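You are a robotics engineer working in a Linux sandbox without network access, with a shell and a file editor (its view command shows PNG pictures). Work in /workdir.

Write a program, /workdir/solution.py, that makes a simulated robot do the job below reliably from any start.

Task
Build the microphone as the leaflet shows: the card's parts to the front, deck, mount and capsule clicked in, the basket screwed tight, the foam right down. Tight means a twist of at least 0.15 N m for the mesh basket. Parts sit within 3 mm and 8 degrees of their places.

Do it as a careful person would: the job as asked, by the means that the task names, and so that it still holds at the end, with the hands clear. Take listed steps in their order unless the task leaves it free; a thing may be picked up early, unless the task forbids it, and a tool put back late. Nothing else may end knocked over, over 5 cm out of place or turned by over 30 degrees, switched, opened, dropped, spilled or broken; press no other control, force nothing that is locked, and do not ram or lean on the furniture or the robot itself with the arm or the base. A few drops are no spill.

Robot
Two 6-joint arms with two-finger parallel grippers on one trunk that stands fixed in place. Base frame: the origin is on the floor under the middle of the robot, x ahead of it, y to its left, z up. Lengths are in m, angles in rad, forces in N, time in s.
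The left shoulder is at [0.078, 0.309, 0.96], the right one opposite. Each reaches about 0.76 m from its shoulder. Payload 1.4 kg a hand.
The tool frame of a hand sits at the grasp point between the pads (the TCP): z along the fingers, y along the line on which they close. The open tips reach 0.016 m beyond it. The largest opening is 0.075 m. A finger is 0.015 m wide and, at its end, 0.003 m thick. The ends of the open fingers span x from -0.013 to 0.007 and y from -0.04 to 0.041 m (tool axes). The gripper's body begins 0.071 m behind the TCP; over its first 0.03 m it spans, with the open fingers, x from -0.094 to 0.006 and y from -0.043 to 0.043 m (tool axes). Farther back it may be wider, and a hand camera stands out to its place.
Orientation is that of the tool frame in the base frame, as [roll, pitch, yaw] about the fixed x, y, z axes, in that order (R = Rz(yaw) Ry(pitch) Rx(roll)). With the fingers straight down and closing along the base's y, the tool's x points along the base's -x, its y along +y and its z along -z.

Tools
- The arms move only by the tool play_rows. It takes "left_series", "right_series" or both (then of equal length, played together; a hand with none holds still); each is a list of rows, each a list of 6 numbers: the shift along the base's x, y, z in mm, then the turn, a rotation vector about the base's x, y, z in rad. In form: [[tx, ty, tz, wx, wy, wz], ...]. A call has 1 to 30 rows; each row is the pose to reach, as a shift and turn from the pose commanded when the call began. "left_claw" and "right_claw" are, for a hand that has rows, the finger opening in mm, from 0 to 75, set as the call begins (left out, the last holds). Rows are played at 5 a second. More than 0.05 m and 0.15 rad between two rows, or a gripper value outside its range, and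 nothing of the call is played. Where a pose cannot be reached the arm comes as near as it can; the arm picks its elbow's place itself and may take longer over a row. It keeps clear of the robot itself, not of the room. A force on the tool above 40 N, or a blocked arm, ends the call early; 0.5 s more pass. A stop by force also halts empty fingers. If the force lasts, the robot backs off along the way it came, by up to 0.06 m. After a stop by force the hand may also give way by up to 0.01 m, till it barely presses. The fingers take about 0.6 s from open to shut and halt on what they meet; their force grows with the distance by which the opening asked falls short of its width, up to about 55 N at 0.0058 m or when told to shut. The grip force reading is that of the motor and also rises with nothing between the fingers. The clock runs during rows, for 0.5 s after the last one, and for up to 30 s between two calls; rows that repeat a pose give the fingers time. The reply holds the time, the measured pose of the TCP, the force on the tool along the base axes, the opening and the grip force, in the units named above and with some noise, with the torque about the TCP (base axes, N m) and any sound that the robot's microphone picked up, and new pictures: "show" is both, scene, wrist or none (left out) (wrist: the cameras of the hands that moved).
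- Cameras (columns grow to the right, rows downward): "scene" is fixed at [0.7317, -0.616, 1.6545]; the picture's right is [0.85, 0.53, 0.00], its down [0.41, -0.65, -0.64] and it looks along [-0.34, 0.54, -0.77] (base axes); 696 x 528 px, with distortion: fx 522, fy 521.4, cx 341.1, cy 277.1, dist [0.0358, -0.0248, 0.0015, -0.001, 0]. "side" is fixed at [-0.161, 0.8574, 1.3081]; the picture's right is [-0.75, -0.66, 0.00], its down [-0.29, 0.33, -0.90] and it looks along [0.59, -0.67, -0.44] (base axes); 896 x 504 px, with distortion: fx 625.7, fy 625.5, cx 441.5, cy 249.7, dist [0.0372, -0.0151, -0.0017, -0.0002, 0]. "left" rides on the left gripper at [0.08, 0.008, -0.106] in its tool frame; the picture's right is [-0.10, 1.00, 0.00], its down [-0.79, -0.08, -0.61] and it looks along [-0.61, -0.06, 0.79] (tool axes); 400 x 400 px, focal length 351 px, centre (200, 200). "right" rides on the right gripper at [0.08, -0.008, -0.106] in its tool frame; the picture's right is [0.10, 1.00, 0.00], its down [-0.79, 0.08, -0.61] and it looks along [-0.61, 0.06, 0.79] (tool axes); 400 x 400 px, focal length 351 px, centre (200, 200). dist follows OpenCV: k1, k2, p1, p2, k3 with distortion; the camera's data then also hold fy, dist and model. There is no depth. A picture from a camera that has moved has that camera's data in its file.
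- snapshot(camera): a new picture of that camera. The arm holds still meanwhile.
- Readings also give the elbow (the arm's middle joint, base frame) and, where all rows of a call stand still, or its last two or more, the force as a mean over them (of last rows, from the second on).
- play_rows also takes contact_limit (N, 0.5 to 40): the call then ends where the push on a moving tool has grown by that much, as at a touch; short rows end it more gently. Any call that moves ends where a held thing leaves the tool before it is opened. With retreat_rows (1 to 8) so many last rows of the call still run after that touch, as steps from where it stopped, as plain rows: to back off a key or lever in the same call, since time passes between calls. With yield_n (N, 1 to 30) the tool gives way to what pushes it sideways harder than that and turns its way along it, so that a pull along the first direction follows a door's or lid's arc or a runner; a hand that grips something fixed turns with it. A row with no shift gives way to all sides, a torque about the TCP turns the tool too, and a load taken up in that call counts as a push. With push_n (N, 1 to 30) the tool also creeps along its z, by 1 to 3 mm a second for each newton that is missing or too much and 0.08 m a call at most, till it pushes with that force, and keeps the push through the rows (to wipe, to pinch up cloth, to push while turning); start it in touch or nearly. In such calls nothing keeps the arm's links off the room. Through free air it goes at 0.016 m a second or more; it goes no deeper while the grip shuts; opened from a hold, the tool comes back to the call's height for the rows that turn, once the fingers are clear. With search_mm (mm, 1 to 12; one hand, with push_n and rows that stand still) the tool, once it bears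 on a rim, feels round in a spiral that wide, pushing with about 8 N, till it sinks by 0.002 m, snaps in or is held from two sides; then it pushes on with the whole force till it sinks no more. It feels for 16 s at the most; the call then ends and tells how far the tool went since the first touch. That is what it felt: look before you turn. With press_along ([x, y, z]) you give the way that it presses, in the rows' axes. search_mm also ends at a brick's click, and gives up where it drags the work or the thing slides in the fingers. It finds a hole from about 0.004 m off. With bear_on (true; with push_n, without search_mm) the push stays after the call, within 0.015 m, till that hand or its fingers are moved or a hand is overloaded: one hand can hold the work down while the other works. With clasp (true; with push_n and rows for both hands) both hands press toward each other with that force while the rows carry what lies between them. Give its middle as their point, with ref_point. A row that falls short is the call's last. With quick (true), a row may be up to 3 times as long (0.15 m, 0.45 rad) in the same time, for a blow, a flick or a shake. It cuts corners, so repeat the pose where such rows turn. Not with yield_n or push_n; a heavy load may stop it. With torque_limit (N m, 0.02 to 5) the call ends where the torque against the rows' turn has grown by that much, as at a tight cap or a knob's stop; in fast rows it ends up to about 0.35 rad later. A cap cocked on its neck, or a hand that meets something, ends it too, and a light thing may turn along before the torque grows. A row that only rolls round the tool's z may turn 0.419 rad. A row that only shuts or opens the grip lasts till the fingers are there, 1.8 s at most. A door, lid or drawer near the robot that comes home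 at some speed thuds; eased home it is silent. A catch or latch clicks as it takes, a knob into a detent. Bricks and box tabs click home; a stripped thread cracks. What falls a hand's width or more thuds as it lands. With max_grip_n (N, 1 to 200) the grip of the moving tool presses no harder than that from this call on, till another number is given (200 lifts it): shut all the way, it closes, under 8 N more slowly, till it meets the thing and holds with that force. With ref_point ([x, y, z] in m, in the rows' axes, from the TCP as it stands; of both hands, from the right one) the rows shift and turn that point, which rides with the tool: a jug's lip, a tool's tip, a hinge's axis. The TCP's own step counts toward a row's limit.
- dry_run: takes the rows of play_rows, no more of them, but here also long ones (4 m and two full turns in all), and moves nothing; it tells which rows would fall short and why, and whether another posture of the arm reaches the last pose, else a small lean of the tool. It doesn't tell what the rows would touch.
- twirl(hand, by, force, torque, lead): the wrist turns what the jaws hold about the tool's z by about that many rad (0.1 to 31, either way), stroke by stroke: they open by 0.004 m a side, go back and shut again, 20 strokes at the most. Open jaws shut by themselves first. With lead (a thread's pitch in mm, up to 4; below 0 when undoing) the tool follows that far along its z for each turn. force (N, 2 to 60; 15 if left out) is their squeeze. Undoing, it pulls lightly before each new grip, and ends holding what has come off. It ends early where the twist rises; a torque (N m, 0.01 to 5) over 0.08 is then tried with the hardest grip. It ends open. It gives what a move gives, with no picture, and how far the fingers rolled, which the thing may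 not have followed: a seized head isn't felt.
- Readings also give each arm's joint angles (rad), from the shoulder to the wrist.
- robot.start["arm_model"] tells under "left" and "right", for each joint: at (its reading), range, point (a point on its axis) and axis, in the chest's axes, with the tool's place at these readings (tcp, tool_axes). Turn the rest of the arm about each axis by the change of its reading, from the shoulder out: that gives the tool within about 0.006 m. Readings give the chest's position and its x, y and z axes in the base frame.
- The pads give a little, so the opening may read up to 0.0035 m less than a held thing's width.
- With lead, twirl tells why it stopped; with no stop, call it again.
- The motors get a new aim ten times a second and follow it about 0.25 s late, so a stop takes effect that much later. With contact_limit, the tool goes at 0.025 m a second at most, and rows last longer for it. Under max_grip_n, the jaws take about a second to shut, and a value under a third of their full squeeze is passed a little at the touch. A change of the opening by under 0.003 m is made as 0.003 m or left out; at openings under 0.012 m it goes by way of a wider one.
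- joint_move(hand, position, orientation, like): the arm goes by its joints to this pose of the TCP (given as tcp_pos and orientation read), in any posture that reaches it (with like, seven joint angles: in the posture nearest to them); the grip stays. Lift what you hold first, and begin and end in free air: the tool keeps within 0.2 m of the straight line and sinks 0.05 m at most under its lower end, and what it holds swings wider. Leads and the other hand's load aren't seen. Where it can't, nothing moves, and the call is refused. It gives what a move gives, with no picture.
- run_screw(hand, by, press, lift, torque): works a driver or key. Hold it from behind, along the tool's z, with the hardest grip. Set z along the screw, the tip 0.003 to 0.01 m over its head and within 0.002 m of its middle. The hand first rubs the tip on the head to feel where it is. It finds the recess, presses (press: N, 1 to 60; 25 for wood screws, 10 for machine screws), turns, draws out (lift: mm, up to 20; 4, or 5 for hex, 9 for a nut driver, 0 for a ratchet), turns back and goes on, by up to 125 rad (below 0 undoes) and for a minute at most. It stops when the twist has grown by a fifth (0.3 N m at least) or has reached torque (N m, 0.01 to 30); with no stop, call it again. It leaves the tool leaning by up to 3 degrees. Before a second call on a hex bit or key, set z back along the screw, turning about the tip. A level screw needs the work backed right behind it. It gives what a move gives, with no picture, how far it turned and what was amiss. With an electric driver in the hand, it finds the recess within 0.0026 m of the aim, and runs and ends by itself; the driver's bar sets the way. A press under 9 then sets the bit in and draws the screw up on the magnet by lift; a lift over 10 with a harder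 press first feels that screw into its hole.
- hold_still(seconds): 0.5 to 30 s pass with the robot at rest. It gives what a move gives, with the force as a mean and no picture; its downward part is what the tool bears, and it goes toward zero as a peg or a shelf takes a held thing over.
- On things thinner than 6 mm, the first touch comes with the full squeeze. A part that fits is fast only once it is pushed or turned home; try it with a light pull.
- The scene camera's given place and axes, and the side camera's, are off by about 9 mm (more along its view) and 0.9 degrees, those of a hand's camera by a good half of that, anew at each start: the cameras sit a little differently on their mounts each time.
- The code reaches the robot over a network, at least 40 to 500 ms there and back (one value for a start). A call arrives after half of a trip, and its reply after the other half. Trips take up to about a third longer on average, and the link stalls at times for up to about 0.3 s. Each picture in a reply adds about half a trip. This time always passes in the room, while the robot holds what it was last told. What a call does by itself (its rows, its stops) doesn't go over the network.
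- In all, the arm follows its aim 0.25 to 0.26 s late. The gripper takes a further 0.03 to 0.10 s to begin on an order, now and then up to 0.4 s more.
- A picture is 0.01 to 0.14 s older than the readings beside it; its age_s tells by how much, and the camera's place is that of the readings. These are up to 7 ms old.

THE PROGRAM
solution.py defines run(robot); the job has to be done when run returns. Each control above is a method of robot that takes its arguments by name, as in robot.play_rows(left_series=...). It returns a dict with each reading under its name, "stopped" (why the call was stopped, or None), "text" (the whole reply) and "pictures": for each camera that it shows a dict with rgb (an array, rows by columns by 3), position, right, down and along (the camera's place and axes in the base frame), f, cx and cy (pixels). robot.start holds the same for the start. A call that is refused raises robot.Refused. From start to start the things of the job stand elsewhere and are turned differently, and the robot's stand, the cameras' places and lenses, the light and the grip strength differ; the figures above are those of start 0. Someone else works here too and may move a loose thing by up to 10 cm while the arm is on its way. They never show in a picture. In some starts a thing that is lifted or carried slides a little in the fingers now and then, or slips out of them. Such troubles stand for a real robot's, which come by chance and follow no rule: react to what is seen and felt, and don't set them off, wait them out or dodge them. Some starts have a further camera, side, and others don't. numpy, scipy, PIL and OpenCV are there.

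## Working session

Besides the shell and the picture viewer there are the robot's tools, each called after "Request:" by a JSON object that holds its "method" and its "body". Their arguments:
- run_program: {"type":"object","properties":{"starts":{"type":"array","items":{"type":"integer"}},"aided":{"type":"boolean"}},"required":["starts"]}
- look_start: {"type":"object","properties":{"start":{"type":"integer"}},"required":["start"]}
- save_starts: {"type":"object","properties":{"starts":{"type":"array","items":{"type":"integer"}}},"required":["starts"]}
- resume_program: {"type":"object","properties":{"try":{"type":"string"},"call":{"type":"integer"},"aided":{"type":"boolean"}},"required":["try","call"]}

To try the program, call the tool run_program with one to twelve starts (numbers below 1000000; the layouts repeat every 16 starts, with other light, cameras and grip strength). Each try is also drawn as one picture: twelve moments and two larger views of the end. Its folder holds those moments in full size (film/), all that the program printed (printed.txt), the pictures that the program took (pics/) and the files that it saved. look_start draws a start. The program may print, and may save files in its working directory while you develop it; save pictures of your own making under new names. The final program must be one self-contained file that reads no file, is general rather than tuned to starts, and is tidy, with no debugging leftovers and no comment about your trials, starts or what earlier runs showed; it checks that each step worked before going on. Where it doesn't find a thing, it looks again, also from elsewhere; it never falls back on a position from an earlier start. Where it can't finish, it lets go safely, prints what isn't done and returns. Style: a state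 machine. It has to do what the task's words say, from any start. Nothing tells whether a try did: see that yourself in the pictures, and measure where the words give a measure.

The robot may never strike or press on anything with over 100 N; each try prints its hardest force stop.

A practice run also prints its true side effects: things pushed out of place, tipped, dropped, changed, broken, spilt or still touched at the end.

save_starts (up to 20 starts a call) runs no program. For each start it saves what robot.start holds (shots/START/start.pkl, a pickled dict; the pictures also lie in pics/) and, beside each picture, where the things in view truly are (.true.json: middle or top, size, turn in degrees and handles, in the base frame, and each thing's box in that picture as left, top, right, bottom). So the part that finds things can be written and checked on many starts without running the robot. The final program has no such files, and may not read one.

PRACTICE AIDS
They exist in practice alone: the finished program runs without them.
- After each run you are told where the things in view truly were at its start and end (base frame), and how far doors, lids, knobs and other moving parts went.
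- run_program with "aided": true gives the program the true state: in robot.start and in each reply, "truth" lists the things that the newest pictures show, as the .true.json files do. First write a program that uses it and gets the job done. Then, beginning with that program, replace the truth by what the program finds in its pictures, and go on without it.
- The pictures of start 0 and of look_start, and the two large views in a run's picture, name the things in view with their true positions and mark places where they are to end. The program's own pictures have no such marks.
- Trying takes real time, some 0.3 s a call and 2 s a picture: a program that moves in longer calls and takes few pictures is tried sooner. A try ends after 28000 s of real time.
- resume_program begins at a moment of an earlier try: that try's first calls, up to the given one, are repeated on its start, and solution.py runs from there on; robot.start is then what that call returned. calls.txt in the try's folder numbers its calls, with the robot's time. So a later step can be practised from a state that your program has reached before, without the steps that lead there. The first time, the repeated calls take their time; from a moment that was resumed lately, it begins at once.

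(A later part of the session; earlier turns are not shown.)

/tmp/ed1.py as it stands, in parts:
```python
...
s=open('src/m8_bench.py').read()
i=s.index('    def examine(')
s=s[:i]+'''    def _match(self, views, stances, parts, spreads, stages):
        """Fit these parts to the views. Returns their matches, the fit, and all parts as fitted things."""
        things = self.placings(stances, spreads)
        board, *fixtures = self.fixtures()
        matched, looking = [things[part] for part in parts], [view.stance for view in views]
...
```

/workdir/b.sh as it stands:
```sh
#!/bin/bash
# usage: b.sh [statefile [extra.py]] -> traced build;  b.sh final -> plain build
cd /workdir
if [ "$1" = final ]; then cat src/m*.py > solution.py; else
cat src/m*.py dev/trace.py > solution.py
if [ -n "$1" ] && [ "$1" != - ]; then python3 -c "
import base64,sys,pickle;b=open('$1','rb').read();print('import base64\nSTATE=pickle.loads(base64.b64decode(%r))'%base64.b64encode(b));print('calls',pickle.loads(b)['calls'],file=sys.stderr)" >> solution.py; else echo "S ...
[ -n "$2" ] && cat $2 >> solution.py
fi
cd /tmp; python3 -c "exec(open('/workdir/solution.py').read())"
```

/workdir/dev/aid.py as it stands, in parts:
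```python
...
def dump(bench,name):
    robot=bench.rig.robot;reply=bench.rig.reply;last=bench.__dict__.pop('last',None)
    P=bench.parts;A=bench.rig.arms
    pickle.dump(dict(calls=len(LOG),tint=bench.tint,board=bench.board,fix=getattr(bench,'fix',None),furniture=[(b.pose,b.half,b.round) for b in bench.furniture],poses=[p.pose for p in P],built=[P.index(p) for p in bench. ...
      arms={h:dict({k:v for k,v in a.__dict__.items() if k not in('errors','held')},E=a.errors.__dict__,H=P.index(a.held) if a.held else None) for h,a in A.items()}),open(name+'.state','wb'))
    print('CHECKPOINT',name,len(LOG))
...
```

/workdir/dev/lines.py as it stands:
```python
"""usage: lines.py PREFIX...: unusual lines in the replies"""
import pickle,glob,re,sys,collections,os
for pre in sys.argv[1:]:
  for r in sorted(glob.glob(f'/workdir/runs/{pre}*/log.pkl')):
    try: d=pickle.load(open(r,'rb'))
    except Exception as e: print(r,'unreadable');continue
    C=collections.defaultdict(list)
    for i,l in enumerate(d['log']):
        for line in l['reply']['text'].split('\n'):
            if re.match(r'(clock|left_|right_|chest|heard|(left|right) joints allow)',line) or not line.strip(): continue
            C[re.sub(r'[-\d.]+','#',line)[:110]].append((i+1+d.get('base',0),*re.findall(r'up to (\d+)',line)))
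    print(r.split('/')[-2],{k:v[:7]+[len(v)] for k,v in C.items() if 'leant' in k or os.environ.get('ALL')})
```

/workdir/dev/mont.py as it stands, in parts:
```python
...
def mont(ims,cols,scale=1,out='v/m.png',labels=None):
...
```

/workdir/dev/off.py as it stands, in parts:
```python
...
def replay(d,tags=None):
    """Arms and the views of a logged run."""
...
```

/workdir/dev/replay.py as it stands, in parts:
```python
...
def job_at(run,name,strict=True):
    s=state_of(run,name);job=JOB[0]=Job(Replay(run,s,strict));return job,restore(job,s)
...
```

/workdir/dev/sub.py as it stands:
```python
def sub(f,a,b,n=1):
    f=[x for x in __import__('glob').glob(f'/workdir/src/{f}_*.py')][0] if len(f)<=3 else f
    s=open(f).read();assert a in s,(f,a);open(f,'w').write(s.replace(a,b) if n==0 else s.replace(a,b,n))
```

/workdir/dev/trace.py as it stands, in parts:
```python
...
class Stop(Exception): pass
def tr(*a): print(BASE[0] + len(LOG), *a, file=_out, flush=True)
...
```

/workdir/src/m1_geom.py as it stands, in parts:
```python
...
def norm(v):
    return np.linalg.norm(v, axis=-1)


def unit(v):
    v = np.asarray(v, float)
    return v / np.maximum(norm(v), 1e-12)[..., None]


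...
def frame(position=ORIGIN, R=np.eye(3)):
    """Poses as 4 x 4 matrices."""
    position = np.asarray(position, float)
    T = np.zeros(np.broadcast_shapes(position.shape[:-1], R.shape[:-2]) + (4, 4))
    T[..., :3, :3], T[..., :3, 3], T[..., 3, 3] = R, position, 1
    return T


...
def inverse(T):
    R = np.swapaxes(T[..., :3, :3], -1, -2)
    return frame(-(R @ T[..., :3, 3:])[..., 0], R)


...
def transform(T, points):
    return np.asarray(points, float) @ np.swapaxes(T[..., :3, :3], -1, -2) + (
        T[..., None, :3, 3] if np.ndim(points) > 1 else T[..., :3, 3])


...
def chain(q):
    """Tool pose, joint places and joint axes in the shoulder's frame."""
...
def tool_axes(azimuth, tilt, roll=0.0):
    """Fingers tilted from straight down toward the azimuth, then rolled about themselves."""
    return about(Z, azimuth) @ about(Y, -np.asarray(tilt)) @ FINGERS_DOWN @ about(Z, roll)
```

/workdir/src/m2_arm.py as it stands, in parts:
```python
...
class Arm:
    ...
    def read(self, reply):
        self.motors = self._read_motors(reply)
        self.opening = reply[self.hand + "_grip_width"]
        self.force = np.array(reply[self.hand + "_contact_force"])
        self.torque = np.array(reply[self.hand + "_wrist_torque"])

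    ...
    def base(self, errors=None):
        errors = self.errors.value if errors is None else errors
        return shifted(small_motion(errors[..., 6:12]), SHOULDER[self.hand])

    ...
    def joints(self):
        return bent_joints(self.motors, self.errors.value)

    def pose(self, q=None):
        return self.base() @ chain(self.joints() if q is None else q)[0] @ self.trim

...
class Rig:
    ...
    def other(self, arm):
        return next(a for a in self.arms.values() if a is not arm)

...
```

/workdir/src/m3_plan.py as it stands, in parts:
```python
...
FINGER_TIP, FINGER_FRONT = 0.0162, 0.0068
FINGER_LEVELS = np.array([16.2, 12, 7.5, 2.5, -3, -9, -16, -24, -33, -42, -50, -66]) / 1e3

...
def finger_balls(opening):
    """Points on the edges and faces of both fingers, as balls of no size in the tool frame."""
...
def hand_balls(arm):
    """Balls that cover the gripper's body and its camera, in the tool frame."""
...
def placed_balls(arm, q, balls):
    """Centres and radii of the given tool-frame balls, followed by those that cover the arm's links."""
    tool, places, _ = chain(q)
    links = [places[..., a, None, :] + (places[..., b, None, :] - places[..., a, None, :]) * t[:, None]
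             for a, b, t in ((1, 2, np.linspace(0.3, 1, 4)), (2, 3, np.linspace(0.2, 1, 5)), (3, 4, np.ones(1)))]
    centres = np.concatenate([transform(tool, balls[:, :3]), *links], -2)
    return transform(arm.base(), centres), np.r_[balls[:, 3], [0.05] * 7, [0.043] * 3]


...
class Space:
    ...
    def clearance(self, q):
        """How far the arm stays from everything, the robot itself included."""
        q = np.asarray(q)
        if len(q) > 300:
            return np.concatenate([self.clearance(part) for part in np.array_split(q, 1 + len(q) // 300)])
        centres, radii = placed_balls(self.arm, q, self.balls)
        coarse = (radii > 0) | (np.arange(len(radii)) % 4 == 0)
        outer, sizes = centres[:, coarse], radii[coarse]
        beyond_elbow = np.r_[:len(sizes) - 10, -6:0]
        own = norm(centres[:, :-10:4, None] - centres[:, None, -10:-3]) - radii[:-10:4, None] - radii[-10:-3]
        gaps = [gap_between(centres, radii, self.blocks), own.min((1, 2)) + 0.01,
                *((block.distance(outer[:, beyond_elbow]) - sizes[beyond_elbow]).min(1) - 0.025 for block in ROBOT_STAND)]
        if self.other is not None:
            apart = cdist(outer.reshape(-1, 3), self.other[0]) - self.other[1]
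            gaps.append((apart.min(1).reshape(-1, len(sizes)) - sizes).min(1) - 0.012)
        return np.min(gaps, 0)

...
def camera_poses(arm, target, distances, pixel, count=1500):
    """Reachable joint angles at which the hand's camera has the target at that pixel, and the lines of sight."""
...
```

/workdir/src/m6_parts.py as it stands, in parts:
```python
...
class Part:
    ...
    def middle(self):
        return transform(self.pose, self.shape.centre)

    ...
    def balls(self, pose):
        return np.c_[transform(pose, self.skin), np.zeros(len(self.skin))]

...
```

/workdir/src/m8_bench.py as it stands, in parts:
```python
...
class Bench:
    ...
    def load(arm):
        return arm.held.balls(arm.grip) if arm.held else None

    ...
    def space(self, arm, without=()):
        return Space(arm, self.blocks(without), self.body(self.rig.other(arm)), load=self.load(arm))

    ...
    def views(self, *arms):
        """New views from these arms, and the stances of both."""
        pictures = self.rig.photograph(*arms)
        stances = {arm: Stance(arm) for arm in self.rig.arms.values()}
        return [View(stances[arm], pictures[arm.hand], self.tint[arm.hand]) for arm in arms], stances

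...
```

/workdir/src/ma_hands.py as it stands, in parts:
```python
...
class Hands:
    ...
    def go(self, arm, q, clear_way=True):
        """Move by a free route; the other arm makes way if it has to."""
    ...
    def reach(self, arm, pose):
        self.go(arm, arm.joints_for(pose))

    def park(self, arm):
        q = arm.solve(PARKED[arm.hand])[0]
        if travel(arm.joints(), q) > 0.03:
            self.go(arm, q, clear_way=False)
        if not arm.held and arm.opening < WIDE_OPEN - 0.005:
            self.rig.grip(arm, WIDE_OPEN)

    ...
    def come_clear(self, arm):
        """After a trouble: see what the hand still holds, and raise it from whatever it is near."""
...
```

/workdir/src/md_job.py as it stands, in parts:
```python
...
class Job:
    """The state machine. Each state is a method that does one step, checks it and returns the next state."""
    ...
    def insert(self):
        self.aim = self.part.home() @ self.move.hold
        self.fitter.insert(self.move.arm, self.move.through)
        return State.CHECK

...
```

```bash
cd /workdir && cat > /tmp/g.py <<'EOF'
exec(open('/workdir/dev/replay.py').read().split("if __name__")[0])
np.set_printoptions(precision=0,suppress=True,linewidth=200)
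ims=[]
for run,calls in (('045_start57',[268,270,275,283]),('044_start39',[309,310,311,313,315,316])):
    sts=sorted(glob.glob(f'/workdir/runs/{run}/c*.state'));st=[f for f in sts if int(os.path.basename(f)[1:5])<calls[0]][-1]
    job,_=job_at(run,os.path.basename(st)[1:-6],False);b=job.bench;arm=job.rig.arms['left'];d=job.robot.d
    print(run,st,[ (p.name,p.middle()*1e3) for p in b.built])
    for c in calls:
        r=d['log'][c-1]['reply']
        for a in job.rig.arms.values(): a.read(r)
        tool,places,axes=chain(arm.joints());print(c,np.degrees(arm.joints()),transform(arm.base(),places).ravel()*1e3,arm.pose()[:3,3]*1e3,arm.force,'other',job.rig.other(arm).pose()[:3,3]*1e3)
    for k,p in d['start']['pictures'].items():
        if k in('scene','side'): ims.append(cv2.resize(p['rgb'][...,::-1],(700,int(700*p['rgb'].shape[0]/p['rgb'].shape[1]))))
sys.path.insert(0,'/workdir/dev');from mont import mont
H=max(i.shape[0] for i in ims);ims=[np.pad(i,((0,H-i.shape[0]),(0,0),(0,0))) for i in ims]
mont(ims,2,1,'/tmp/m.png',['']*len(ims))
EOF
OMP_NUM_THREADS=1 python3 /tmp/g.py; sed -n '/^# .*joint/,$p' src/m1_geom.py | head -5; grep -n "def chain" -B22 -A22 src/m1_geom.py
```

```text
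045_start57 /workdir/runs/045_start57/c0262_take.state [('foot', array([400., -83., 834.])), ('card', array([406., -83., 856.])), ('tube', array([400., -82., 857.])), ('deck', array([399., -83., 902.]))]
268 [-50.  43.  92.  55. -29.  73.] [  62.  296.  962.   75.  280.  962.  188.  145. 1158.  330.  -22. 1033.  324.  -14.  960.  324.  -14.  960.] [394.  86. 838.] [ 1. -2.  0.] other [ 241. -380. 1001.]
270 [-49.  43.  94.  49. -29.  74.] [  62.  296.  962.   75.  280.  962.  190.  145. 1157.  329.  -16. 1021.  326.  -11.  948.  326.  -11.  948.] [400.  84. 824.] [-4.  3.  4.] other [ 241. -380. 1001.]
275 [-49.  44.  93.  46. -29.  73.] [  62.  296.  962.   75.  280.  962.  193.  143. 1154.  333.  -16. 1017.  332.  -13.  943.  332.  -13.  943.] [408.  78. 819.] [-2.  2.  3.] other [ 241. -380. 1001.]
283 [-49.  44.  96.  39. -29.  75.] [  62.  296.  962.   76.  281.  962.  194.  144. 1155.  332.  -10. 1010.  334.  -11.  936.  334.  -11.  936.] [417.  72. 811.] [-2.  2.  3.] other [ 240. -380. 1000.]
044_start39 /workdir/runs/044_start39/c0306_choose.state [('foot', array([499., -43., 834.])), ('card', array([505., -42., 856.])), ('tube', array([500., -43., 856.])), ('deck', array([498., -43., 902.]))]
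309 [-12.  30. 103.  38.  20.  87.] [  63.  297.  962.   83.  293.  962.  209.  265. 1192.  426.  219. 1071.  438.  217.  998.  438.  217.  998.] [461. 197. 829.] [-0. -0.  1.] other [ 242. -381. 1003.]
310 [-12.  30. 103.  38.  20.  88.] [  63.  297.  962.   83.  293.  962.  210.  266. 1192.  426.  220. 1071.  438.  217.  998.  438.  217.  998.] [461. 198. 829.] [-3.  0.  1.] other [ 242. -381. 1003.]
311 [ -2.  44.  81.  58.  19. -67.] [  63.  297.  962.   83.  296.  962.  263.  290. 1154.  499.  282. 1066.  497.  282.  992.  497.  282.  992.] [471. 191. 848.] [-9. -2.  3.] other [ 242. -381. 1002.]
313 [ -2.  44.  80.  59.  19. -72.] [  63.  297.  962.   83.  296.  962.  266.  290. 1152.  503.  282. 1067.  500.  282.  993.  500.  282.  993.] [478. 190. 850.] [ 0. -2.  2.] other [ 242. -381. 1002.]
315 [ -1.  48.  85.  53.  19. -74.] [  63.  297.  962.   83.  296.  962.  277.  291. 1141.  498.  286. 1019.  491.  286.  946.  491.  286.  946.] [463. 192. 805.] [-0. -0.  0.] other [ 242. -381. 1002.]
316 [ -1.  48.  85.  53.  19. -74.] [  63.  297.  962.   83.  296.  962.  278.  292. 1140.  498.  286. 1018.  491.  286.  944.  491.  286.  944.] [463. 192. 803.] [ 2.  1. -0.] other [ 242. -381. 1002.]
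111-def heading(v):
112-    return np.arctan2(v[..., 1], v[..., 0])
113-
114-
115-def grid(*axes):
116-    """All combinations of the values on the axes, one flat array for each axis."""
117-    return [a.ravel() for a in np.meshgrid(*axes, indexing="ij")]
118-
119-
120-# ----------------------------------------------------------------------------- kinematics
121-
122-HANDS = ("left", "right")
123-SHOULDER = {"left": np.array([0.06, 0.3, 0.96]), "right": np.array([0.06, -0.3, 0.96])}
124-JOINT_SIGN = {"left": np.array([-1., 1, 1, 1, -1, -1]), "right": np.ones(6)}
125-SHOULDER_REACH, UPPER_ARM, WRIST_LINK = 0.02, 0.264, 0.074
126-FOREARM = np.array([0.245, 0, 0.06])
127-WRIST_TO_TCP = np.array([0.044, 0, 0.1663])
128-FINGERS_DOWN = np.diag([-1., 1, -1])
129-JOINT_LOW = np.array([-2.3, -1.4, 0.42, -1.47, -1.35, -1.99])
130-JOINT_HIGH = np.array([2.3, 1.95, 2.92, 1.47, 1.35, 1.99])
131-
132-
133:def chain(q):
134-    """Tool pose, joint places and joint axes in the shoulder's frame."""
135-    q = np.asarray(q, float)
136-    R1 = about(Z, q[..., 0])
137-    pitch = np.cumsum(q[..., 1:4], -1) - np.array([0, 0.5, 1]) * np.pi
138-    R2, R3, R4 = np.moveaxis(R1[..., None, :, :] @ about(Y, pitch), -3, 0)
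139-    p2 = R1[..., 0] * SHOULDER_REACH
140-    p3 = p2 + R2[..., 2] * UPPER_ARM
141-    p4 = p3 + R3 @ FOREARM
142-    p5 = p4 - R4[..., 2] * WRIST_LINK
143-    R = R4 @ about(X, -q[..., 4]) @ about(Z, -q[..., 5]) @ FINGERS_DOWN
144-    places = np.stack([0 * p2, p2, p3, p4, p5, p5], -2)
145-    axes = np.stack([R1[..., 2], R1[..., 1], R1[..., 1], R1[..., 1], -R4[..., 0], R[..., 2]], -2)
146-    return frame(p5 + R @ WRIST_TO_TCP, R), places, axes
147-
148-
149-def jacobian(q, point=ORIGIN):
150-    """Shift of a point of the tool, and its turn, for each joint's turn."""
151-    tool, places, axes = chain(q)
152-    lever = (tool[..., :3, 3] + (tool[..., :3, :3] @ np.asarray(point)[..., None])[..., 0])[..., None, :] - places
153-    return np.swapaxes(np.concatenate([np.cross(axes, lever), axes], -1), -1, -2)
154-
155-
```

View /tmp/m.png

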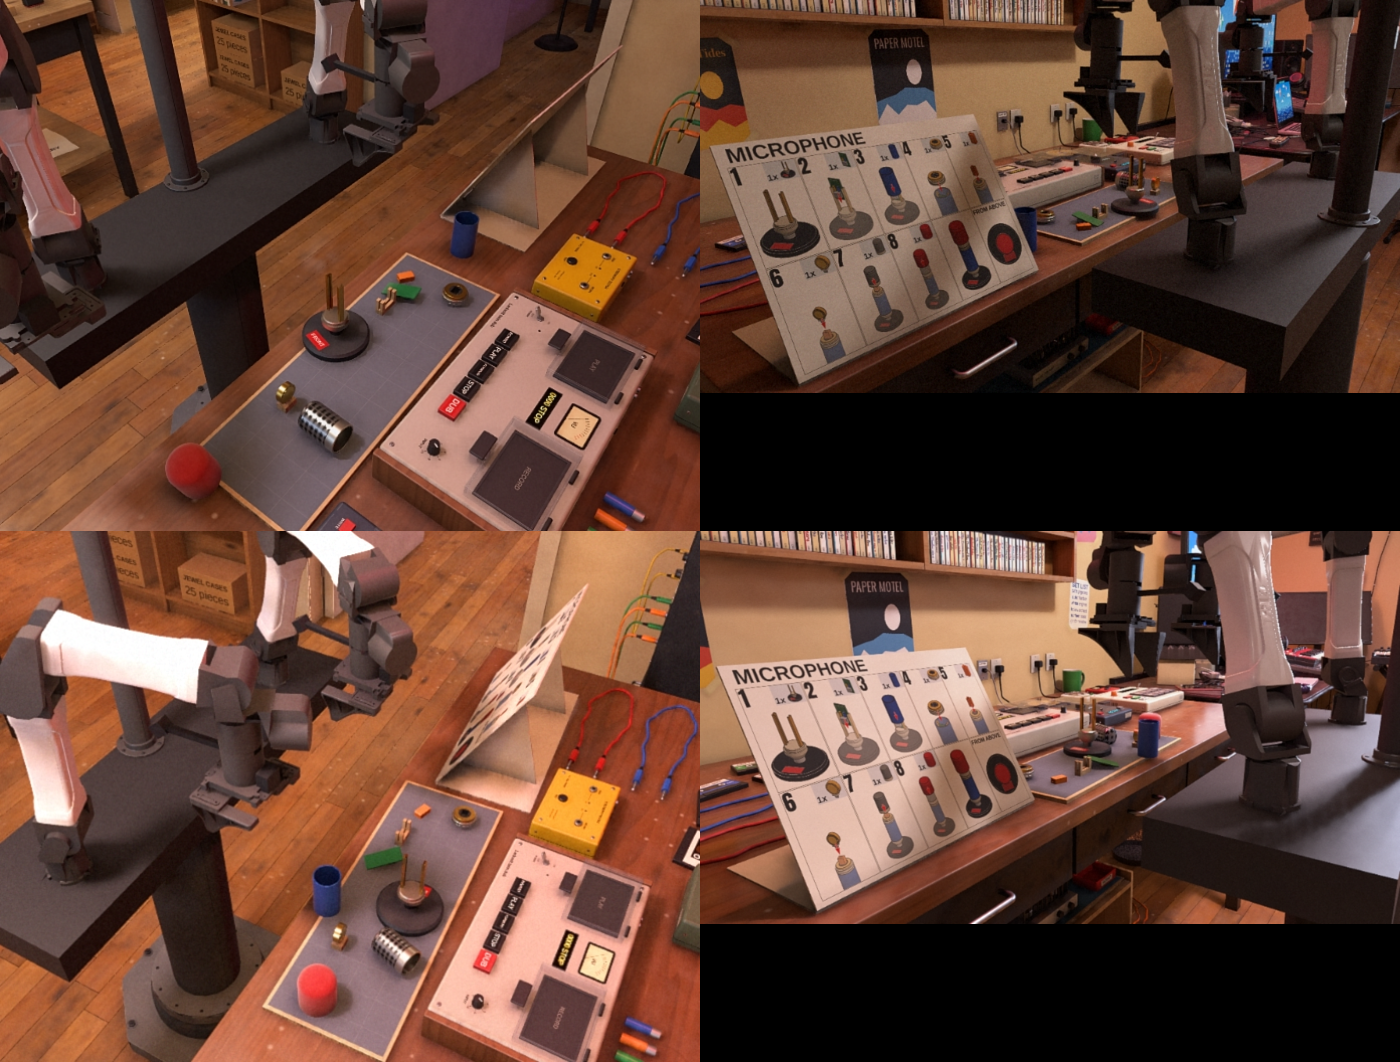

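```bash
cd /workdir; sed -n 140,200p src/m3_plan.py; cat > dev/x_arm.py <<'EOF'

def _experiment(self):
    H=self.hands;L,R=self.rig.arms['left'],self.rig.arms['right'];out=[]
    for a in (R,L): H.come_clear(a)
    for a in (R,L): H.park(a)
    for seen,eye,side in ((L,R,1),(R,L,-1)):
        H.park(eye)
        H.reach(seen,frame((0.37,0.17*side,0.93),tool_axes(-0.3*side,0.15)))
        places=transform(seen.base(),chain(seen.joints())[1]);used=[]
        for target,n in (((places[3]+places[4])/2-Z*.02,4),((places[2]+places[3])/2,1),((places[1]+places[2])/2+Z*.05,1)):
            q,sight=camera_poses(eye,target,(0.27,0.42) if n>1 else (0.38,0.5),(200,110),20000)
            ok=self.bench.space(eye).clearance(q)>0.045;q,sight=q[ok],sight[ok];used=[]
            if not len(q): continue
            for k in range(n):
                i=(np.abs(sight@chain(seen.joints())[2][3])).argmax() if not used else np.min([norm(sight-u) for u in used],0).argmax();used.append(sight[i])
                try: H.go(eye,q[i],clear_way=False)
                except Trouble as t: tr('no route');continue
                v=self.bench.views(eye)[0][0]
                out.append(dict(rgb=v.rgb,camera=v.camera.pose(),f=v.focal,q=seen.joints(),base=seen.base(),hand=seen.hand,mount=seen.mount,opening=seen.opening))
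        H.park(eye);H.park(seen)
    pickle.dump(out,open('arm.pkl','wb'));raise Stop()
Job.check=_experiment
EOF
./b.sh runs/045_start60/c0327_check.state dev/x_arm.py
```

```text
        ways = unit([Z, -pose[:3, 2], Z - pose[:3, 2], Z - X, Z + 1.5 * Y, Z - 1.5 * Y])
        exits, room = self.arm.solve(shifted(pose, np.vstack([ways * distance for distance in (0.03, 0.07, 0.13)])))
        exits = exits[room > 0.02]
        return exits[self.clearance(exits) > min(self.clearance(q[None])[0] - 0.002, 0.012)]

    def route(self, start, goal, margin=0.025):
        """Corners of a free joint path from start to goal, or None."""
        if self.is_free(start, goal, margin):
            return [start, goal]
        spread = RANDOM.uniform(0.08, 0.45, (400, 1))
        vias = start + (goal - start) * RANDOM.uniform(0, 1, (400, 1)) + RANDOM.normal(size=(400, 6)) * spread
        vias += np.array([0, -0.35, 0, 0.1, 0, 0]) * RANDOM.uniform(0, 5, (400, 1)) * spread
        vias = np.clip(vias, JOINT_LOW + 0.08, JOINT_HIGH - 0.08)
        vias = vias[self.clearance(vias) > margin + 0.003]
        vias = vias[np.argsort(travel(start, vias) + travel(vias, goal))]
        nodes = np.vstack([start, goal, self.exits(start), self.exits(goal), vias[:15], vias[15::12]])
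        lengths = travel(nodes[:, None], nodes[None]) + 0.04
        tried = set()
        while len(tried) < 400:
            before = dijkstra(lengths, indices=0, return_predecessors=True)[1]
            if before[1] < 0:
                break
            path = [1]
            while path[-1]:
                path.append(before[path[-1]])
            for a, b in zip(path[1:], path):
                if (a, b) not in tried and not self.is_free(nodes[a], nodes[b], margin):
                    lengths[a, b] = lengths[b, a] = np.inf
                tried.add((a, b))
                if np.isinf(lengths[a, b]):
                    break
            else:
                return list(nodes[path[::-1]])
        return self.route(start, goal, margin / 2) if margin > 0.015 else None


def travel(a, b):
    """Roughly how far the hand goes between two sets of joint angles."""
    return norm((np.asarray(b) - a) * [0.5, 0.5, 0.42, 0.26, 0.2, 0.13])


def sampled(corners, step):
    """A joint path cut into rows, slower at both ends."""
    lengths = np.r_[0, np.cumsum([travel(a, b) for a, b in zip(corners, corners[1:])])]
    t = np.linspace(0, 1, 3 + int(1.3 * lengths[-1] / step))[1:]
    along = (0.4 * t + 0.6 * t * t * (3 - 2 * t)) * lengths[-1]
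    return np.stack([np.interp(along, lengths, column) for column in np.transpose(corners)], -1)


def camera_poses(arm, target, distances, pixel, count=1500):
    """Reachable joint angles at which the hand's camera has the target at that pixel, and the lines of sight."""
    azimuth = heading(target - SHOULDER[arm.hand]) + RANDOM.uniform(-1.2, 1.2, count)
    axes = tool_axes(azimuth, RANDOM.uniform(-0.5, 1.6, count), RANDOM.uniform(-1.5, 1.5, count))
    seat = arm.camera_seat()
    ray = seat[:3, :3] @ unit([*((np.array(pixel) - 200) / 351), 1])
    spot = seat[:3, 3] + ray * RANDOM.uniform(*distances, (count, 1))
    q, room = arm.solve(frame(target - (axes @ spot[..., None])[..., 0], axes))
    return q[room > 0.05], (axes @ ray)[room > 0.05]calls 327
```

Request:
{"method": "resume_program", "body": {"try": "045_start60", "call": 327, "aided": true}}

```text
start 60: the program ran to its end; ended at 949 s after 40 calls; force stops 0; side effects: none; picture: runs/047_start60/film.png
truly, at the start (base frame, m): microphone foot middle [0.558, -0.101, 0.833], turned 120.0 degrees; circuit card middle [0.436, -0.007, 0.774], turned -5.0 degrees; body tube middle [0.597, 0.022, 0.809], turned -42.0 degrees; foam hood middle [0.497, -0.385, 0.801], turned 48.0 degrees; capsule deck middle [0.525, 0.116, 0.78], turned 18.0 degrees; capsule mount middle [0.447, 0.105, 0.774], turned 136.0 degrees; microphone capsule middle [0.464, -0.246, 0.794], turned -90.0 degrees; mesh basket middle [0.534, -0.268, 0.792], turned 9.0 degrees; microphone kit board middle [0.509, -0.116, 0.779], turned -90.0 degrees; microphone leaflet middle [0.535, 0.437, 0.893], turned -93.0 degrees; cable tester test button middle [0.692, 0.195, 0.807], slid to -0.0 (shut 0.0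, open 0.002); cassette deck power switch middle [0.709, 0.01, 0.835], turned to 0.0 degrees (shut 0.0, open 50.0)
truly, at the end (base frame, m): microphone foot middle [0.473, -0.119, 0.833], turned 90.0 degrees; body tube middle [0.473, -0.119, 0.857], turned -91.0 degrees; foam hood middle [0.497, -0.385, 0.801], turned 48.0 degrees; capsule deck middle [0.473, -0.119, 0.902], turned -90.0 degrees; capsule mount middle [0.473, -0.119, 0.916], turned -90.0 degrees; microphone capsule middle [0.464, -0.246, 0.794], turned -90.0 degrees; mesh basket middle [0.534, -0.27, 0.792], turned -78.0 degrees; microphone leaflet middle [0.535, 0.437, 0.893], turned -93.0 degrees
truly, parts that move: cable tester test button slides from 0 (shut) to 2 (open) mm: -0 at the start, -0 to -0 on the way, -0 at the end; cassette deck power switch turns from 0 (shut) to 50 (open) degrees: 0 at the start, 0 to 0 on the way, 0 at the end; cassette deck dub button slides from 0 (shut) to 2 (open) mm: -0 at the start, -0 to -0 on the way, -0 at the end; cassette deck play button slides from 0 (shut) to 2 (open) mm: -0 at the start, -0 to -0 on the way, -0 at the end; cassette deck forward button slides from 0 (shut) to 2 (open) mm: -0 at the start, -0 to -0 on the way, -0 at the end; cassette deck rewind button slides from 0 (shut) to 2 (open) mm: -0 at the start, -0 to -0 on the way, -0 at the end; cassette deck stop button slides from 0 (shut) to 2 (open) mm: -0 at the start, -0 to -0 on the way, -0 at the end; cassette deck input knob turns from 0 (shut) to 270 (open) degrees: 162 at the start, 162 to 162 on the way, 162 at the end
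```

```bash
cd /workdir; cat > dev/armview.py <<'EOF'
exec(open('/workdir/dev/replay.py').read().split("if __name__")[0])
sys.path.insert(0,'/workdir/dev');from mont import mont
D=pickle.load(open('/workdir/runs/047_start60/arm.pkl','rb'))
class A:
    def __init__(s,o): s.o=o;s.mount=o['mount']
    def base(s): return s.o['base']
ims=[]
for o in D:
    a=A(o);c,r=placed_balls(a,o['q'],np.vstack([finger_balls(o['opening']),hand_balls(a)]))
    im=cv2.resize((255*(o['rgb'][...,::-1]/255.)**.5).astype(np.uint8),None,fx=1.5,fy=1.5,interpolation=cv2.INTER_CUBIC)
    mask=np.zeros(im.shape[:2],np.uint8);loc=transform(inverse(o['camera']),c)
    for p,rad in zip(loc,r):
        if p[2]<.05: continue
        if rad==0: cv2.circle(im,tuple(((p[:2]/p[2]*o['f']+200)*1.5).astype(int).tolist()),1,(0,255,255),-1);continue
        S=p+rad*unit(np.random.default_rng(0).normal(size=(400,3)));px=((S[:,:2]/S[:,2:]*o['f']+200)*1.5).astype(np.int32)
        cv2.fillConvexPoly(mask,cv2.convexHull(px),255)
    im[cv2.Canny(mask,50,100)>0]=(0,255,0)
    for p in transform(inverse(o['camera'])@o['base'],chain(o['q'])[1]):
        if p[2]>.05: cv2.circle(im,tuple(((p[:2]/p[2]*o['f']+200)*1.5).astype(int).tolist()),3,(0,0,255),-1)
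    ims.append(cv2.rotate(im[:500],cv2.ROTATE_180))
print(len(ims));k=int(sys.argv[1]);mont(ims[k:k+6],3,1,'/tmp/m.png',[str(i) for i in range(k,k+6)])
EOF
OMP_NUM_THREADS=1 python3 dev/armview.py 0
```

```text
12
```

View /tmp/m.png

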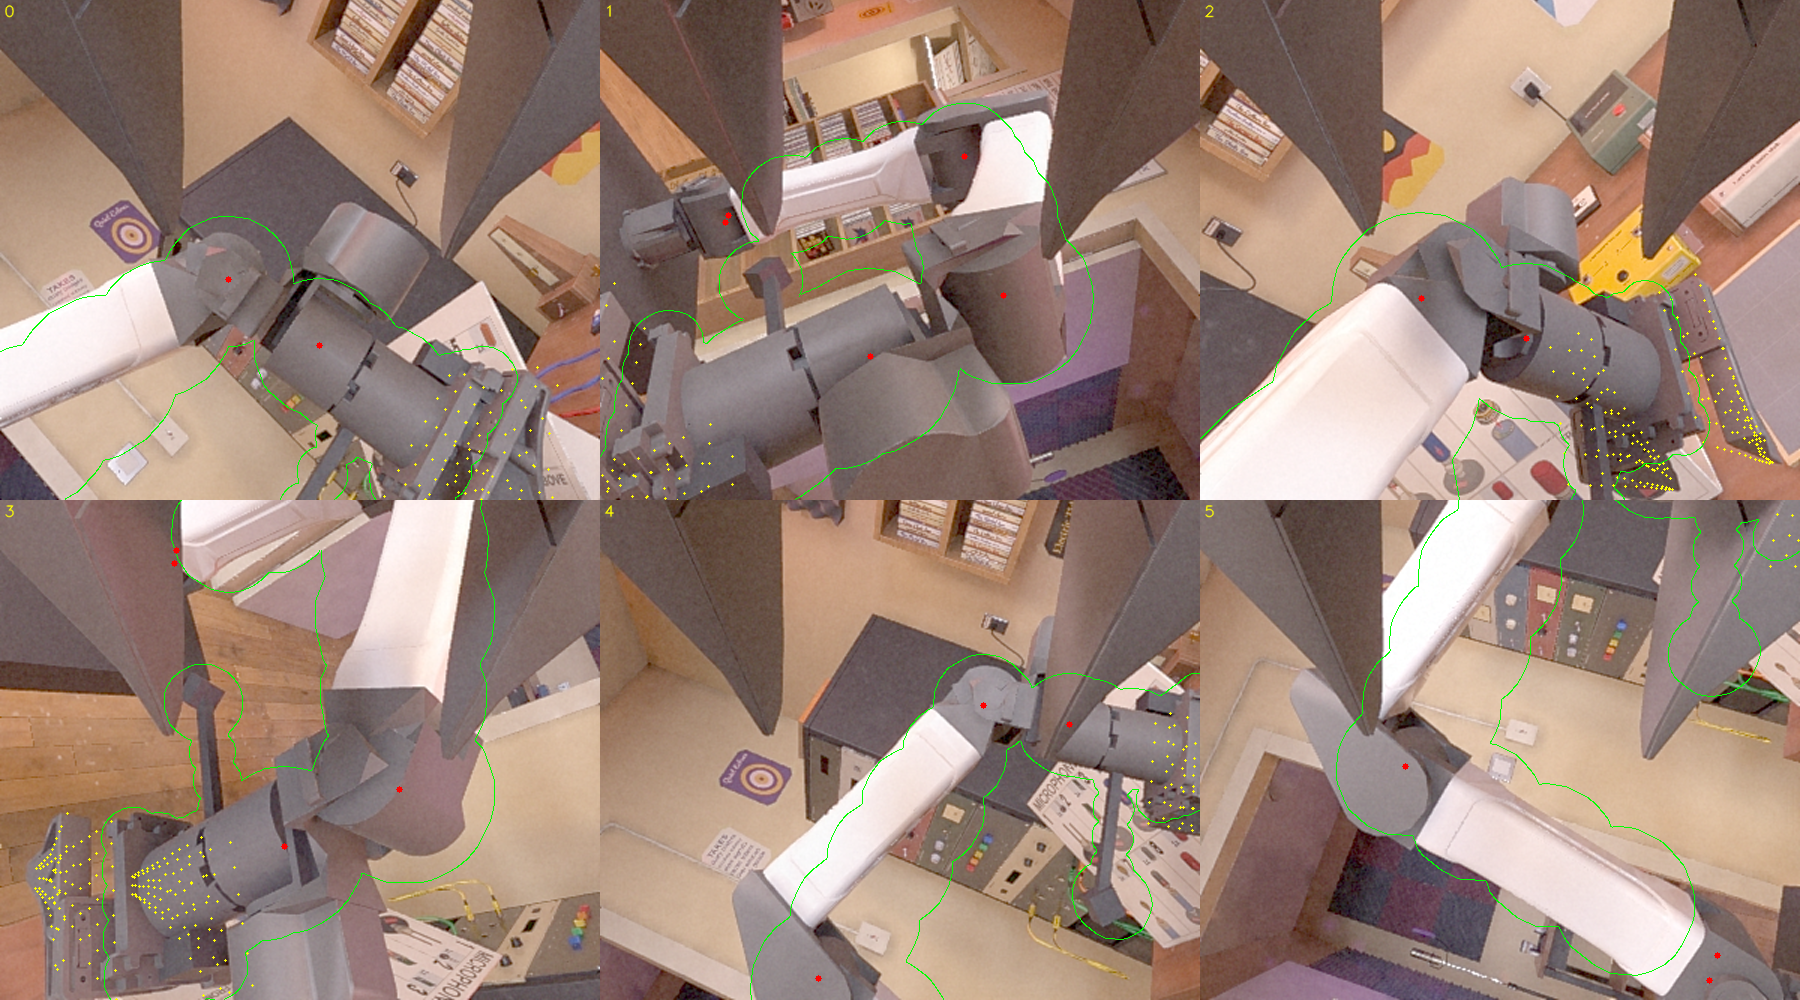

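```bash
cd /workdir && cat > /tmp/e.py <<'EOF'
exec(open('dev/sub.py').read())
sub('m3','''    tool, places, _ = chain(q)
    links = [places[..., a, None, :] + (places[..., b, None, :] - places[..., a, None, :]) * t[:, None]
             for a, b, t in ((1, 2, np.linspace(0.3, 1, 4)), (2, 3, np.linspace(0.2, 1, 5)), (3, 4, np.ones(1)))]
    centres = np.concatenate([transform(tool, balls[:, :3]), *links], -2)
    return transform(arm.base(), centres), np.r_[balls[:, 3], [0.05] * 7, [0.043] * 3]
''','''    tool, places, axes = chain(q)
    _, shoulder, elbow, bend, wrist, _ = np.moveaxis(places, -2, 0)
    crook = elbow + 0.057 * (bend - elbow) + 0.231 * np.cross(bend - elbow, axes[..., 2, :])
    motor = wrist - 0.066 * axes[..., 4, :]
    links = [a + (b - a) * t for a, b, steps in ((shoulder, elbow, np.linspace(0.3, 1, 4)), (crook, bend, np.linspace(0, 1, 6)),
                                                 (motor, motor + bend - wrist, (0, 0.3))) for t in steps]
    centres = np.concatenate([transform(tool, balls[:, :3]), np.stack([*links, wrist], -2)], -2)
    return transform(arm.base(), centres), np.r_[balls[:, 3], LINK_RADII]
''')
sub('m3','''FINGER_LEVELS = ''','''LINK_RADII = np.repeat([0.05, 0.046, 0.042, 0.043], [5, 5, 2, 1])
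FINGER_LEVELS = ''')
sub('m3','''        beyond_elbow = np.r_[:len(sizes) - 10, -6:0]
        own = norm(centres[:, :-10:4, None] - centres[:, None, -10:-3]) - radii[:-10:4, None] - radii[-10:-3]
''','''        beyond_elbow = np.r_[:len(sizes) - 13, -8:0]
        own = norm(centres[:, :-13:4, None] - centres[:, None, -13:-5]) - radii[:-13:4, None] - radii[-13:-5]
''')
EOF
python3 /tmp/e.py; OMP_NUM_THREADS=1 python3 dev/armview.py 0; cp /tmp/m.png /tmp/m0.png;  OMP_NUM_THREADS=1 python3 dev/armview.py 6; python3 -c "
import cv2,numpy as np
a=np.vstack([cv2.imread('/tmp/m0.png'),cv2.imread('/tmp/m.png')]);cv2.imwrite('/tmp/m.png',cv2.resize(a,None,fx=.8,fy=.8,interpolation=cv2.INTER_AREA))"
```

```text
12
12
```

View /tmp/m.png

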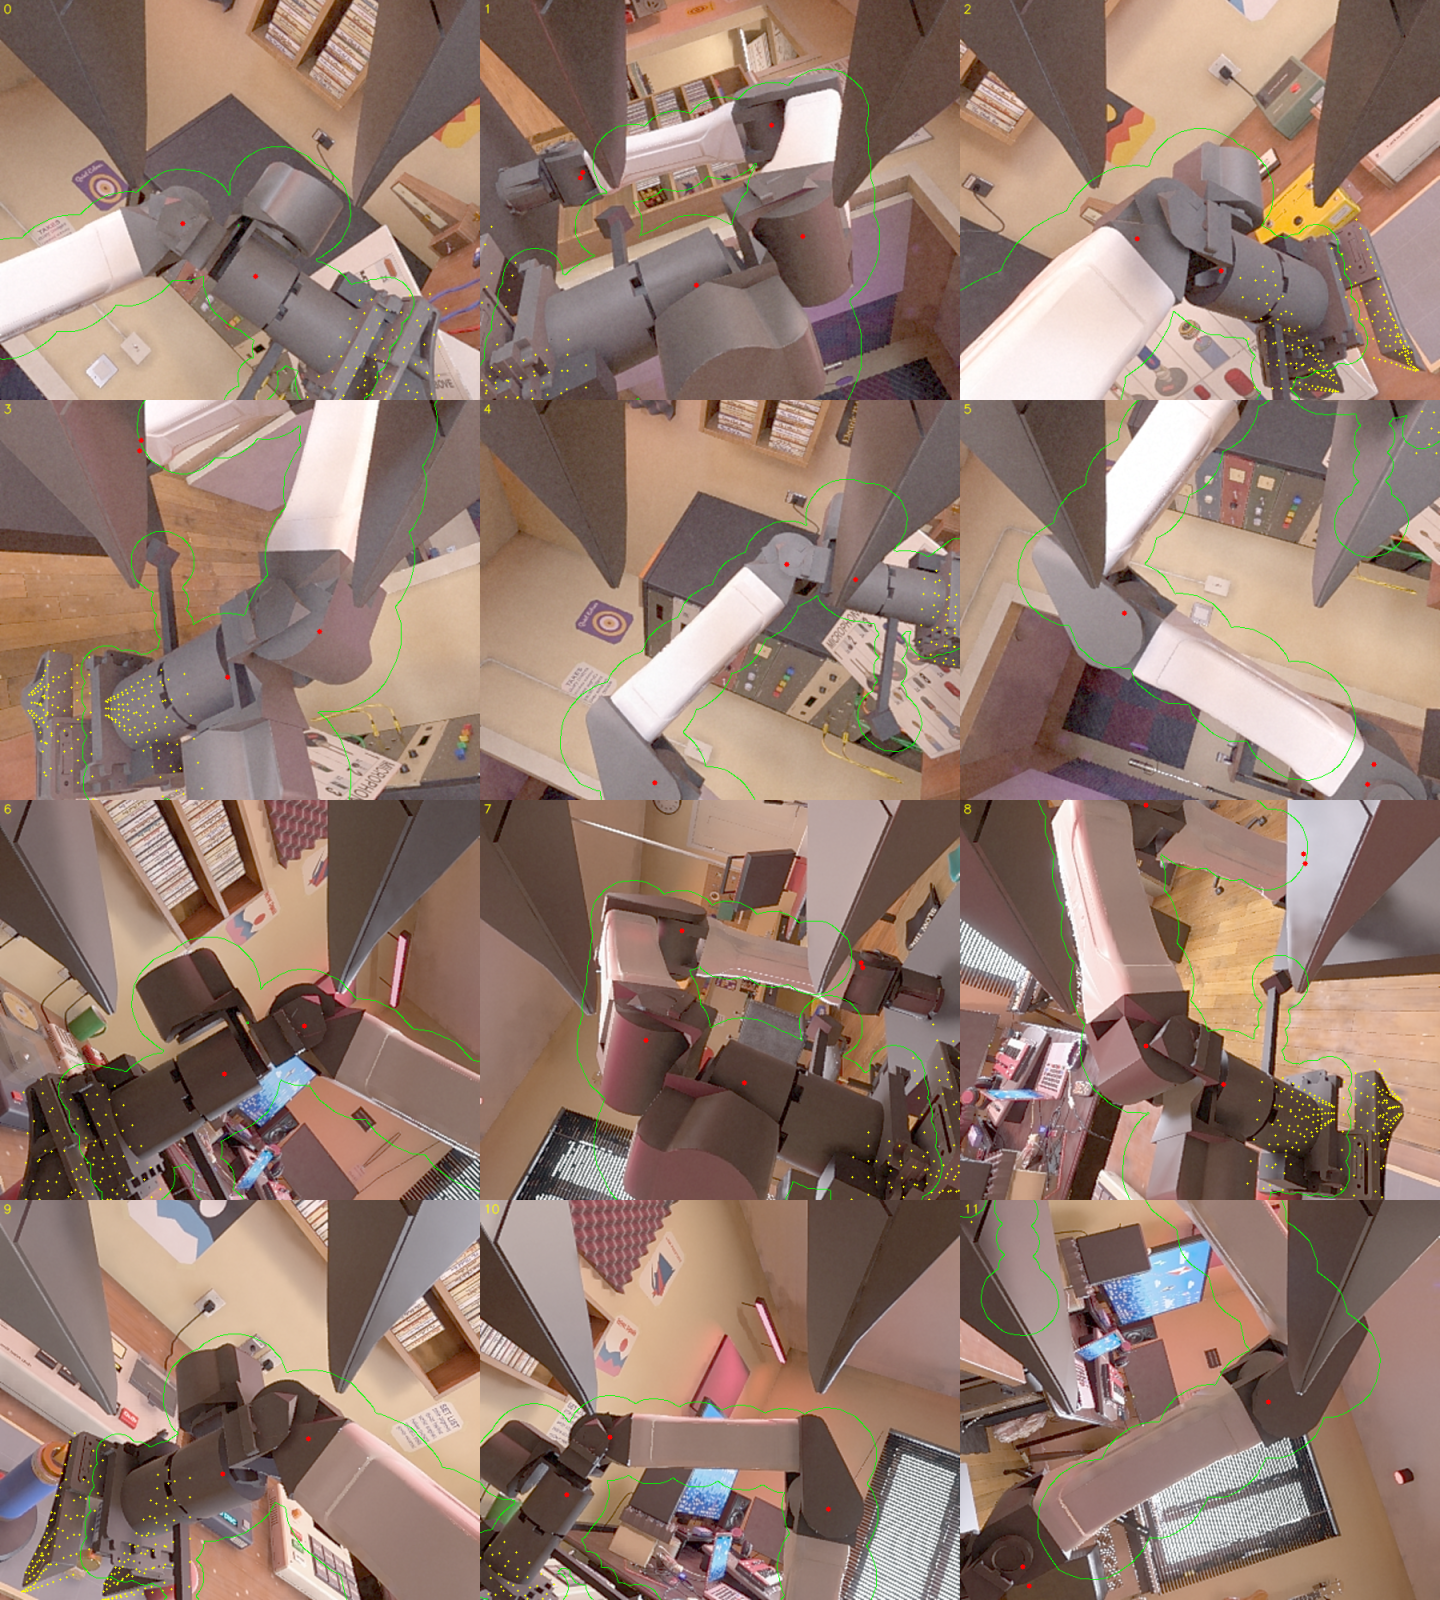

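```bash
cd /workdir && export OMP_NUM_THREADS=1; python3 dev/gaps.py 045_start57 0262_take 267 276 | cut -c1-120; python3 dev/gaps.py 044_start39 0306_choose 308 316 left | cut -c1-120; cat dev/t14.py; (python3 dev/t14.py "range(0,16,2)" > /tmp/p0.txt 2>&1 & python3 dev/t14.py "range(1,16,2)" > /tmp/p1.txt 2>&1; wait); cat /tmp/p0.txt /tmp/p1.txt | cut -c1-420
```

```text
tool [399.3  98.2 788.2] z [ 28.6  41.1 -86.6] y [ 82.1 -57.1   0. ] part [407.7 110.1 774.5]
268 play_ [393.9  85.6 838.3] [ 0.7 -2.1  0.5] 34 gap0.4 deck ('link', 10) own42.6
269 play_ [393.8  85.7 838.3] [ 1.5 -1.7  1.1] 34 gap0.4 deck ('link', 10) own42.6
270 play_ [399.9  83.6 824.3] [-3.8  3.   4.4] 34 gap-7.7 deck ('link', 10) own27.5
271 play_ [401.4  82.4 823.6] [-2.2  2.3  4.2] 34 gap-9.1 deck ('link', 10) own26.8
272 play_ [403.   81.6 823.1] [-3.   3.7  4.8] 34 gap-10.5 deck ('link', 10) own26.3
273 play_ [403.9  81.  822.1] [-3.2  3.1  5.1] 34 gap-10.5 deck ('link', 10) own25.2
274 play_ [405.8  80.6 822.3] [-1.8  1.2  3.6] 34 gap-11.9 deck ('link', 10) own25.2
275 play_ [408.2  78.1 819.3] [-1.9  1.8  3. ] 34 gap-12.0 deck ('link', 10) own22.2
276 play_ [408.7  79.3 821.4] [ 0.8 -0.3  3.4] 34 gap-12.5 deck ('link', 10) own23.9
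tool [456.5 185.6 778.2] z [ 15.2 -95.6 -25. ] y [-47.6  15.  -86.6] part [459.1 173.3 774.6]
309 play_ [460.9 197.3 828.9] [-0.2 -0.3  0.7] 75 gap28.5 furn10 [  87.3    7.8 -115.9   28. ] own40.8
310 play_ [461.  197.7 828.7] [-3.3  0.2  1.2] 34 gap28.0 furn10 [  87.3    7.8 -115.9   28. ] own31.7
311 play_ [471.  191.2 848.1] [-9.  -1.5  2.7] 34 gap42.1 furn10 ('link', 10) own49.4
312 play_ [477.6 189.6 850.2] [ 0.4 -2.3  2.9] 34 gap42.3 furn10 ('link', 10) own51.8
313 play_ [477.6 189.6 850.2] [ 0.2 -2.2  1.9] 34 gap42.4 furn10 ('link', 10) own51.8
314 play_ [477.5 189.6 850.2] [ 0.3 -1.   2.6] 34 gap42.2 furn10 ('link', 10) own51.8
315 play_ [463.  191.9 804.7] [-0.3 -0.5  0.2] 34 gap17.8 furn1 [-7.  19.4 16.2  0. ] own11.2
316 play_ [463.  192.2 803.4] [ 2.4  0.8 -0.1] 34 gap16.5 furn1 [-7.  19.4 16.2  0. ] own10.5
# planner check on the found poses
exec(open('dev/off.py').read())
class R: pass
def setup(k):
    c=cached(SURVEYS[k]);r=R();r.start=pickle.load(open(f'shots/{k}/start.pkl','rb'));rig=Rig(r);bench=Bench(rig);F=pickle.load(open(f'cache/found{k}.pkl','rb'));bench.board=c['board']
    for p in bench.parts: p.pose=F[p.name]
    bench.furniture=[TABLE_TOP,*(b.moved(bench.board) for b in BOARD_HULL),*(Block(*b) for b in F['dev']),*(b.moved(F['leaflet']) for b in LEAFLET_HULL)]
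    return bench
def plan_all(k,stop=None,bench=None):
    bench=bench or setup(k);t=time.time();foot=bench.foot;out=[f'{k:2d} foot']
    site=Chooser(bench,foot).building_site()
    for _ in range(5):
        plan=Chooser(bench,foot).toward(site)
        if not plan: break
        out.append(f'{plan.arm.hand[0]}{np.degrees(lean(plan.hold)):.0f}');foot.pose=plan.goal
    out.append(str(np.r_[foot.pose[:2,3]*100,heading(foot.pose[:2,0])*57.3].round().astype(int)))
    for p in bench.parts[1:]:
        if p.name==stop: print(' '.join(out));return bench,p
        out.append(p.name[:4]+('' if abs(p.pose[2,2])>.9 else '_'))
        for _ in range(5):
            for daring in range(3):
                plan=Chooser(bench,p,daring).next_move()
                if plan: break
            if not plan: out.append('-----');break
            s='!'*daring+f'{plan.arm.hand[0]}{np.degrees(lean(plan.hold)):.0f}'
            if plan.goal is None: out.append(s+('' if plan.through else '*'));break
            out.append(f'[{s}]');p.pose=plan.goal
        p.pose=p.home();bench.built.append(p)
    print(' '.join(out),round(time.time()-t),flush=True)
if __name__=='__main__':
    for k in eval(sys.argv[1]): plan_all(k)
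 0 foot r0 r10 [ 45 -13  92] card_ [r70] r70* tube r40 deck l40* moun r30 caps r20 bask_ [r120] l90* foam r30 23
 2 foot r20 l20 [ 40   0 -90] card l20 tube_ l70* deck l20 moun l20 caps_ r90* bask r30 foam r30 6
 4 foot r0 [ 38 -15 -90] card r10* tube r30 deck r20 moun r10 caps_ r70* bask r20 foam r20 7
 6 foot l20 [ 41   1 -89] card l20 tube l20 deck l20 moun l20 caps_ [r105] l90* bask r30 foam r30 22
 8 foot r0 r10 [ 40 -15  89] card_ [r60] r70* tube r40 deck r30 moun r20 caps_ [r67] r60* bask r20 foam r30 21
10 foot r20 [45 -8 90] card_ [r70] r70* tube l40 deck l30 moun_ [l70] l70* caps r20 bask r30 foam r30 22
12 foot r30 [ 48 -11  91] card_ [r70] r70* tube l40 deck l40* moun_ l90* caps r20 bask_ [r120] l90* foam r30 17
14 foot r10 [36 -7 89] card_ [l60] l80* tube r20 deck l20 moun r20 caps r20 bask_ r60* foam r20 9
 1 foot l40 [48  0 89] card_ [l110] l90* tube l30 deck l30 moun l30 caps r30 bask_ !!r90* foam r40 61
 3 foot l20 [ 36  -1 -90] card l20 tube r20 deck l10 moun_ l80* caps_ r90* bask r30 foam r30 7
 5 foot l40 r30 [46  4 90] card_ l90* tube_ l60* deck l20 moun l20 caps_ r70* bask_ l60* foam r40 5
 7 foot r40 [50 -4 93] card_ l80* tube r30 deck l40* moun_ [l100] l90* caps r30 bask_ [r70] r50* foam r30 28
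 9 foot l30 [40 -8 92] card_ [r80] r80* tube l30 deck l20 moun_ l80* caps r20 bask_ r60* foam r30 12
11 foot l20 [45 -1 90] card_ [l110] l80* tube l30 deck l20 moun l30 caps r30 bask r30 foam r30 10
13 foot l20 [39  0 91] card_ [l100] l80* tube_ l50* deck l20 moun l20 caps r20 bask_ [r110] r80* foam l30 26
15 foot l20 [ 42   2 -92] card l20 tube l40 deck l20 moun_ l80* caps_ [r105] r50* bask_ [r110] r80* foam r30 31
```

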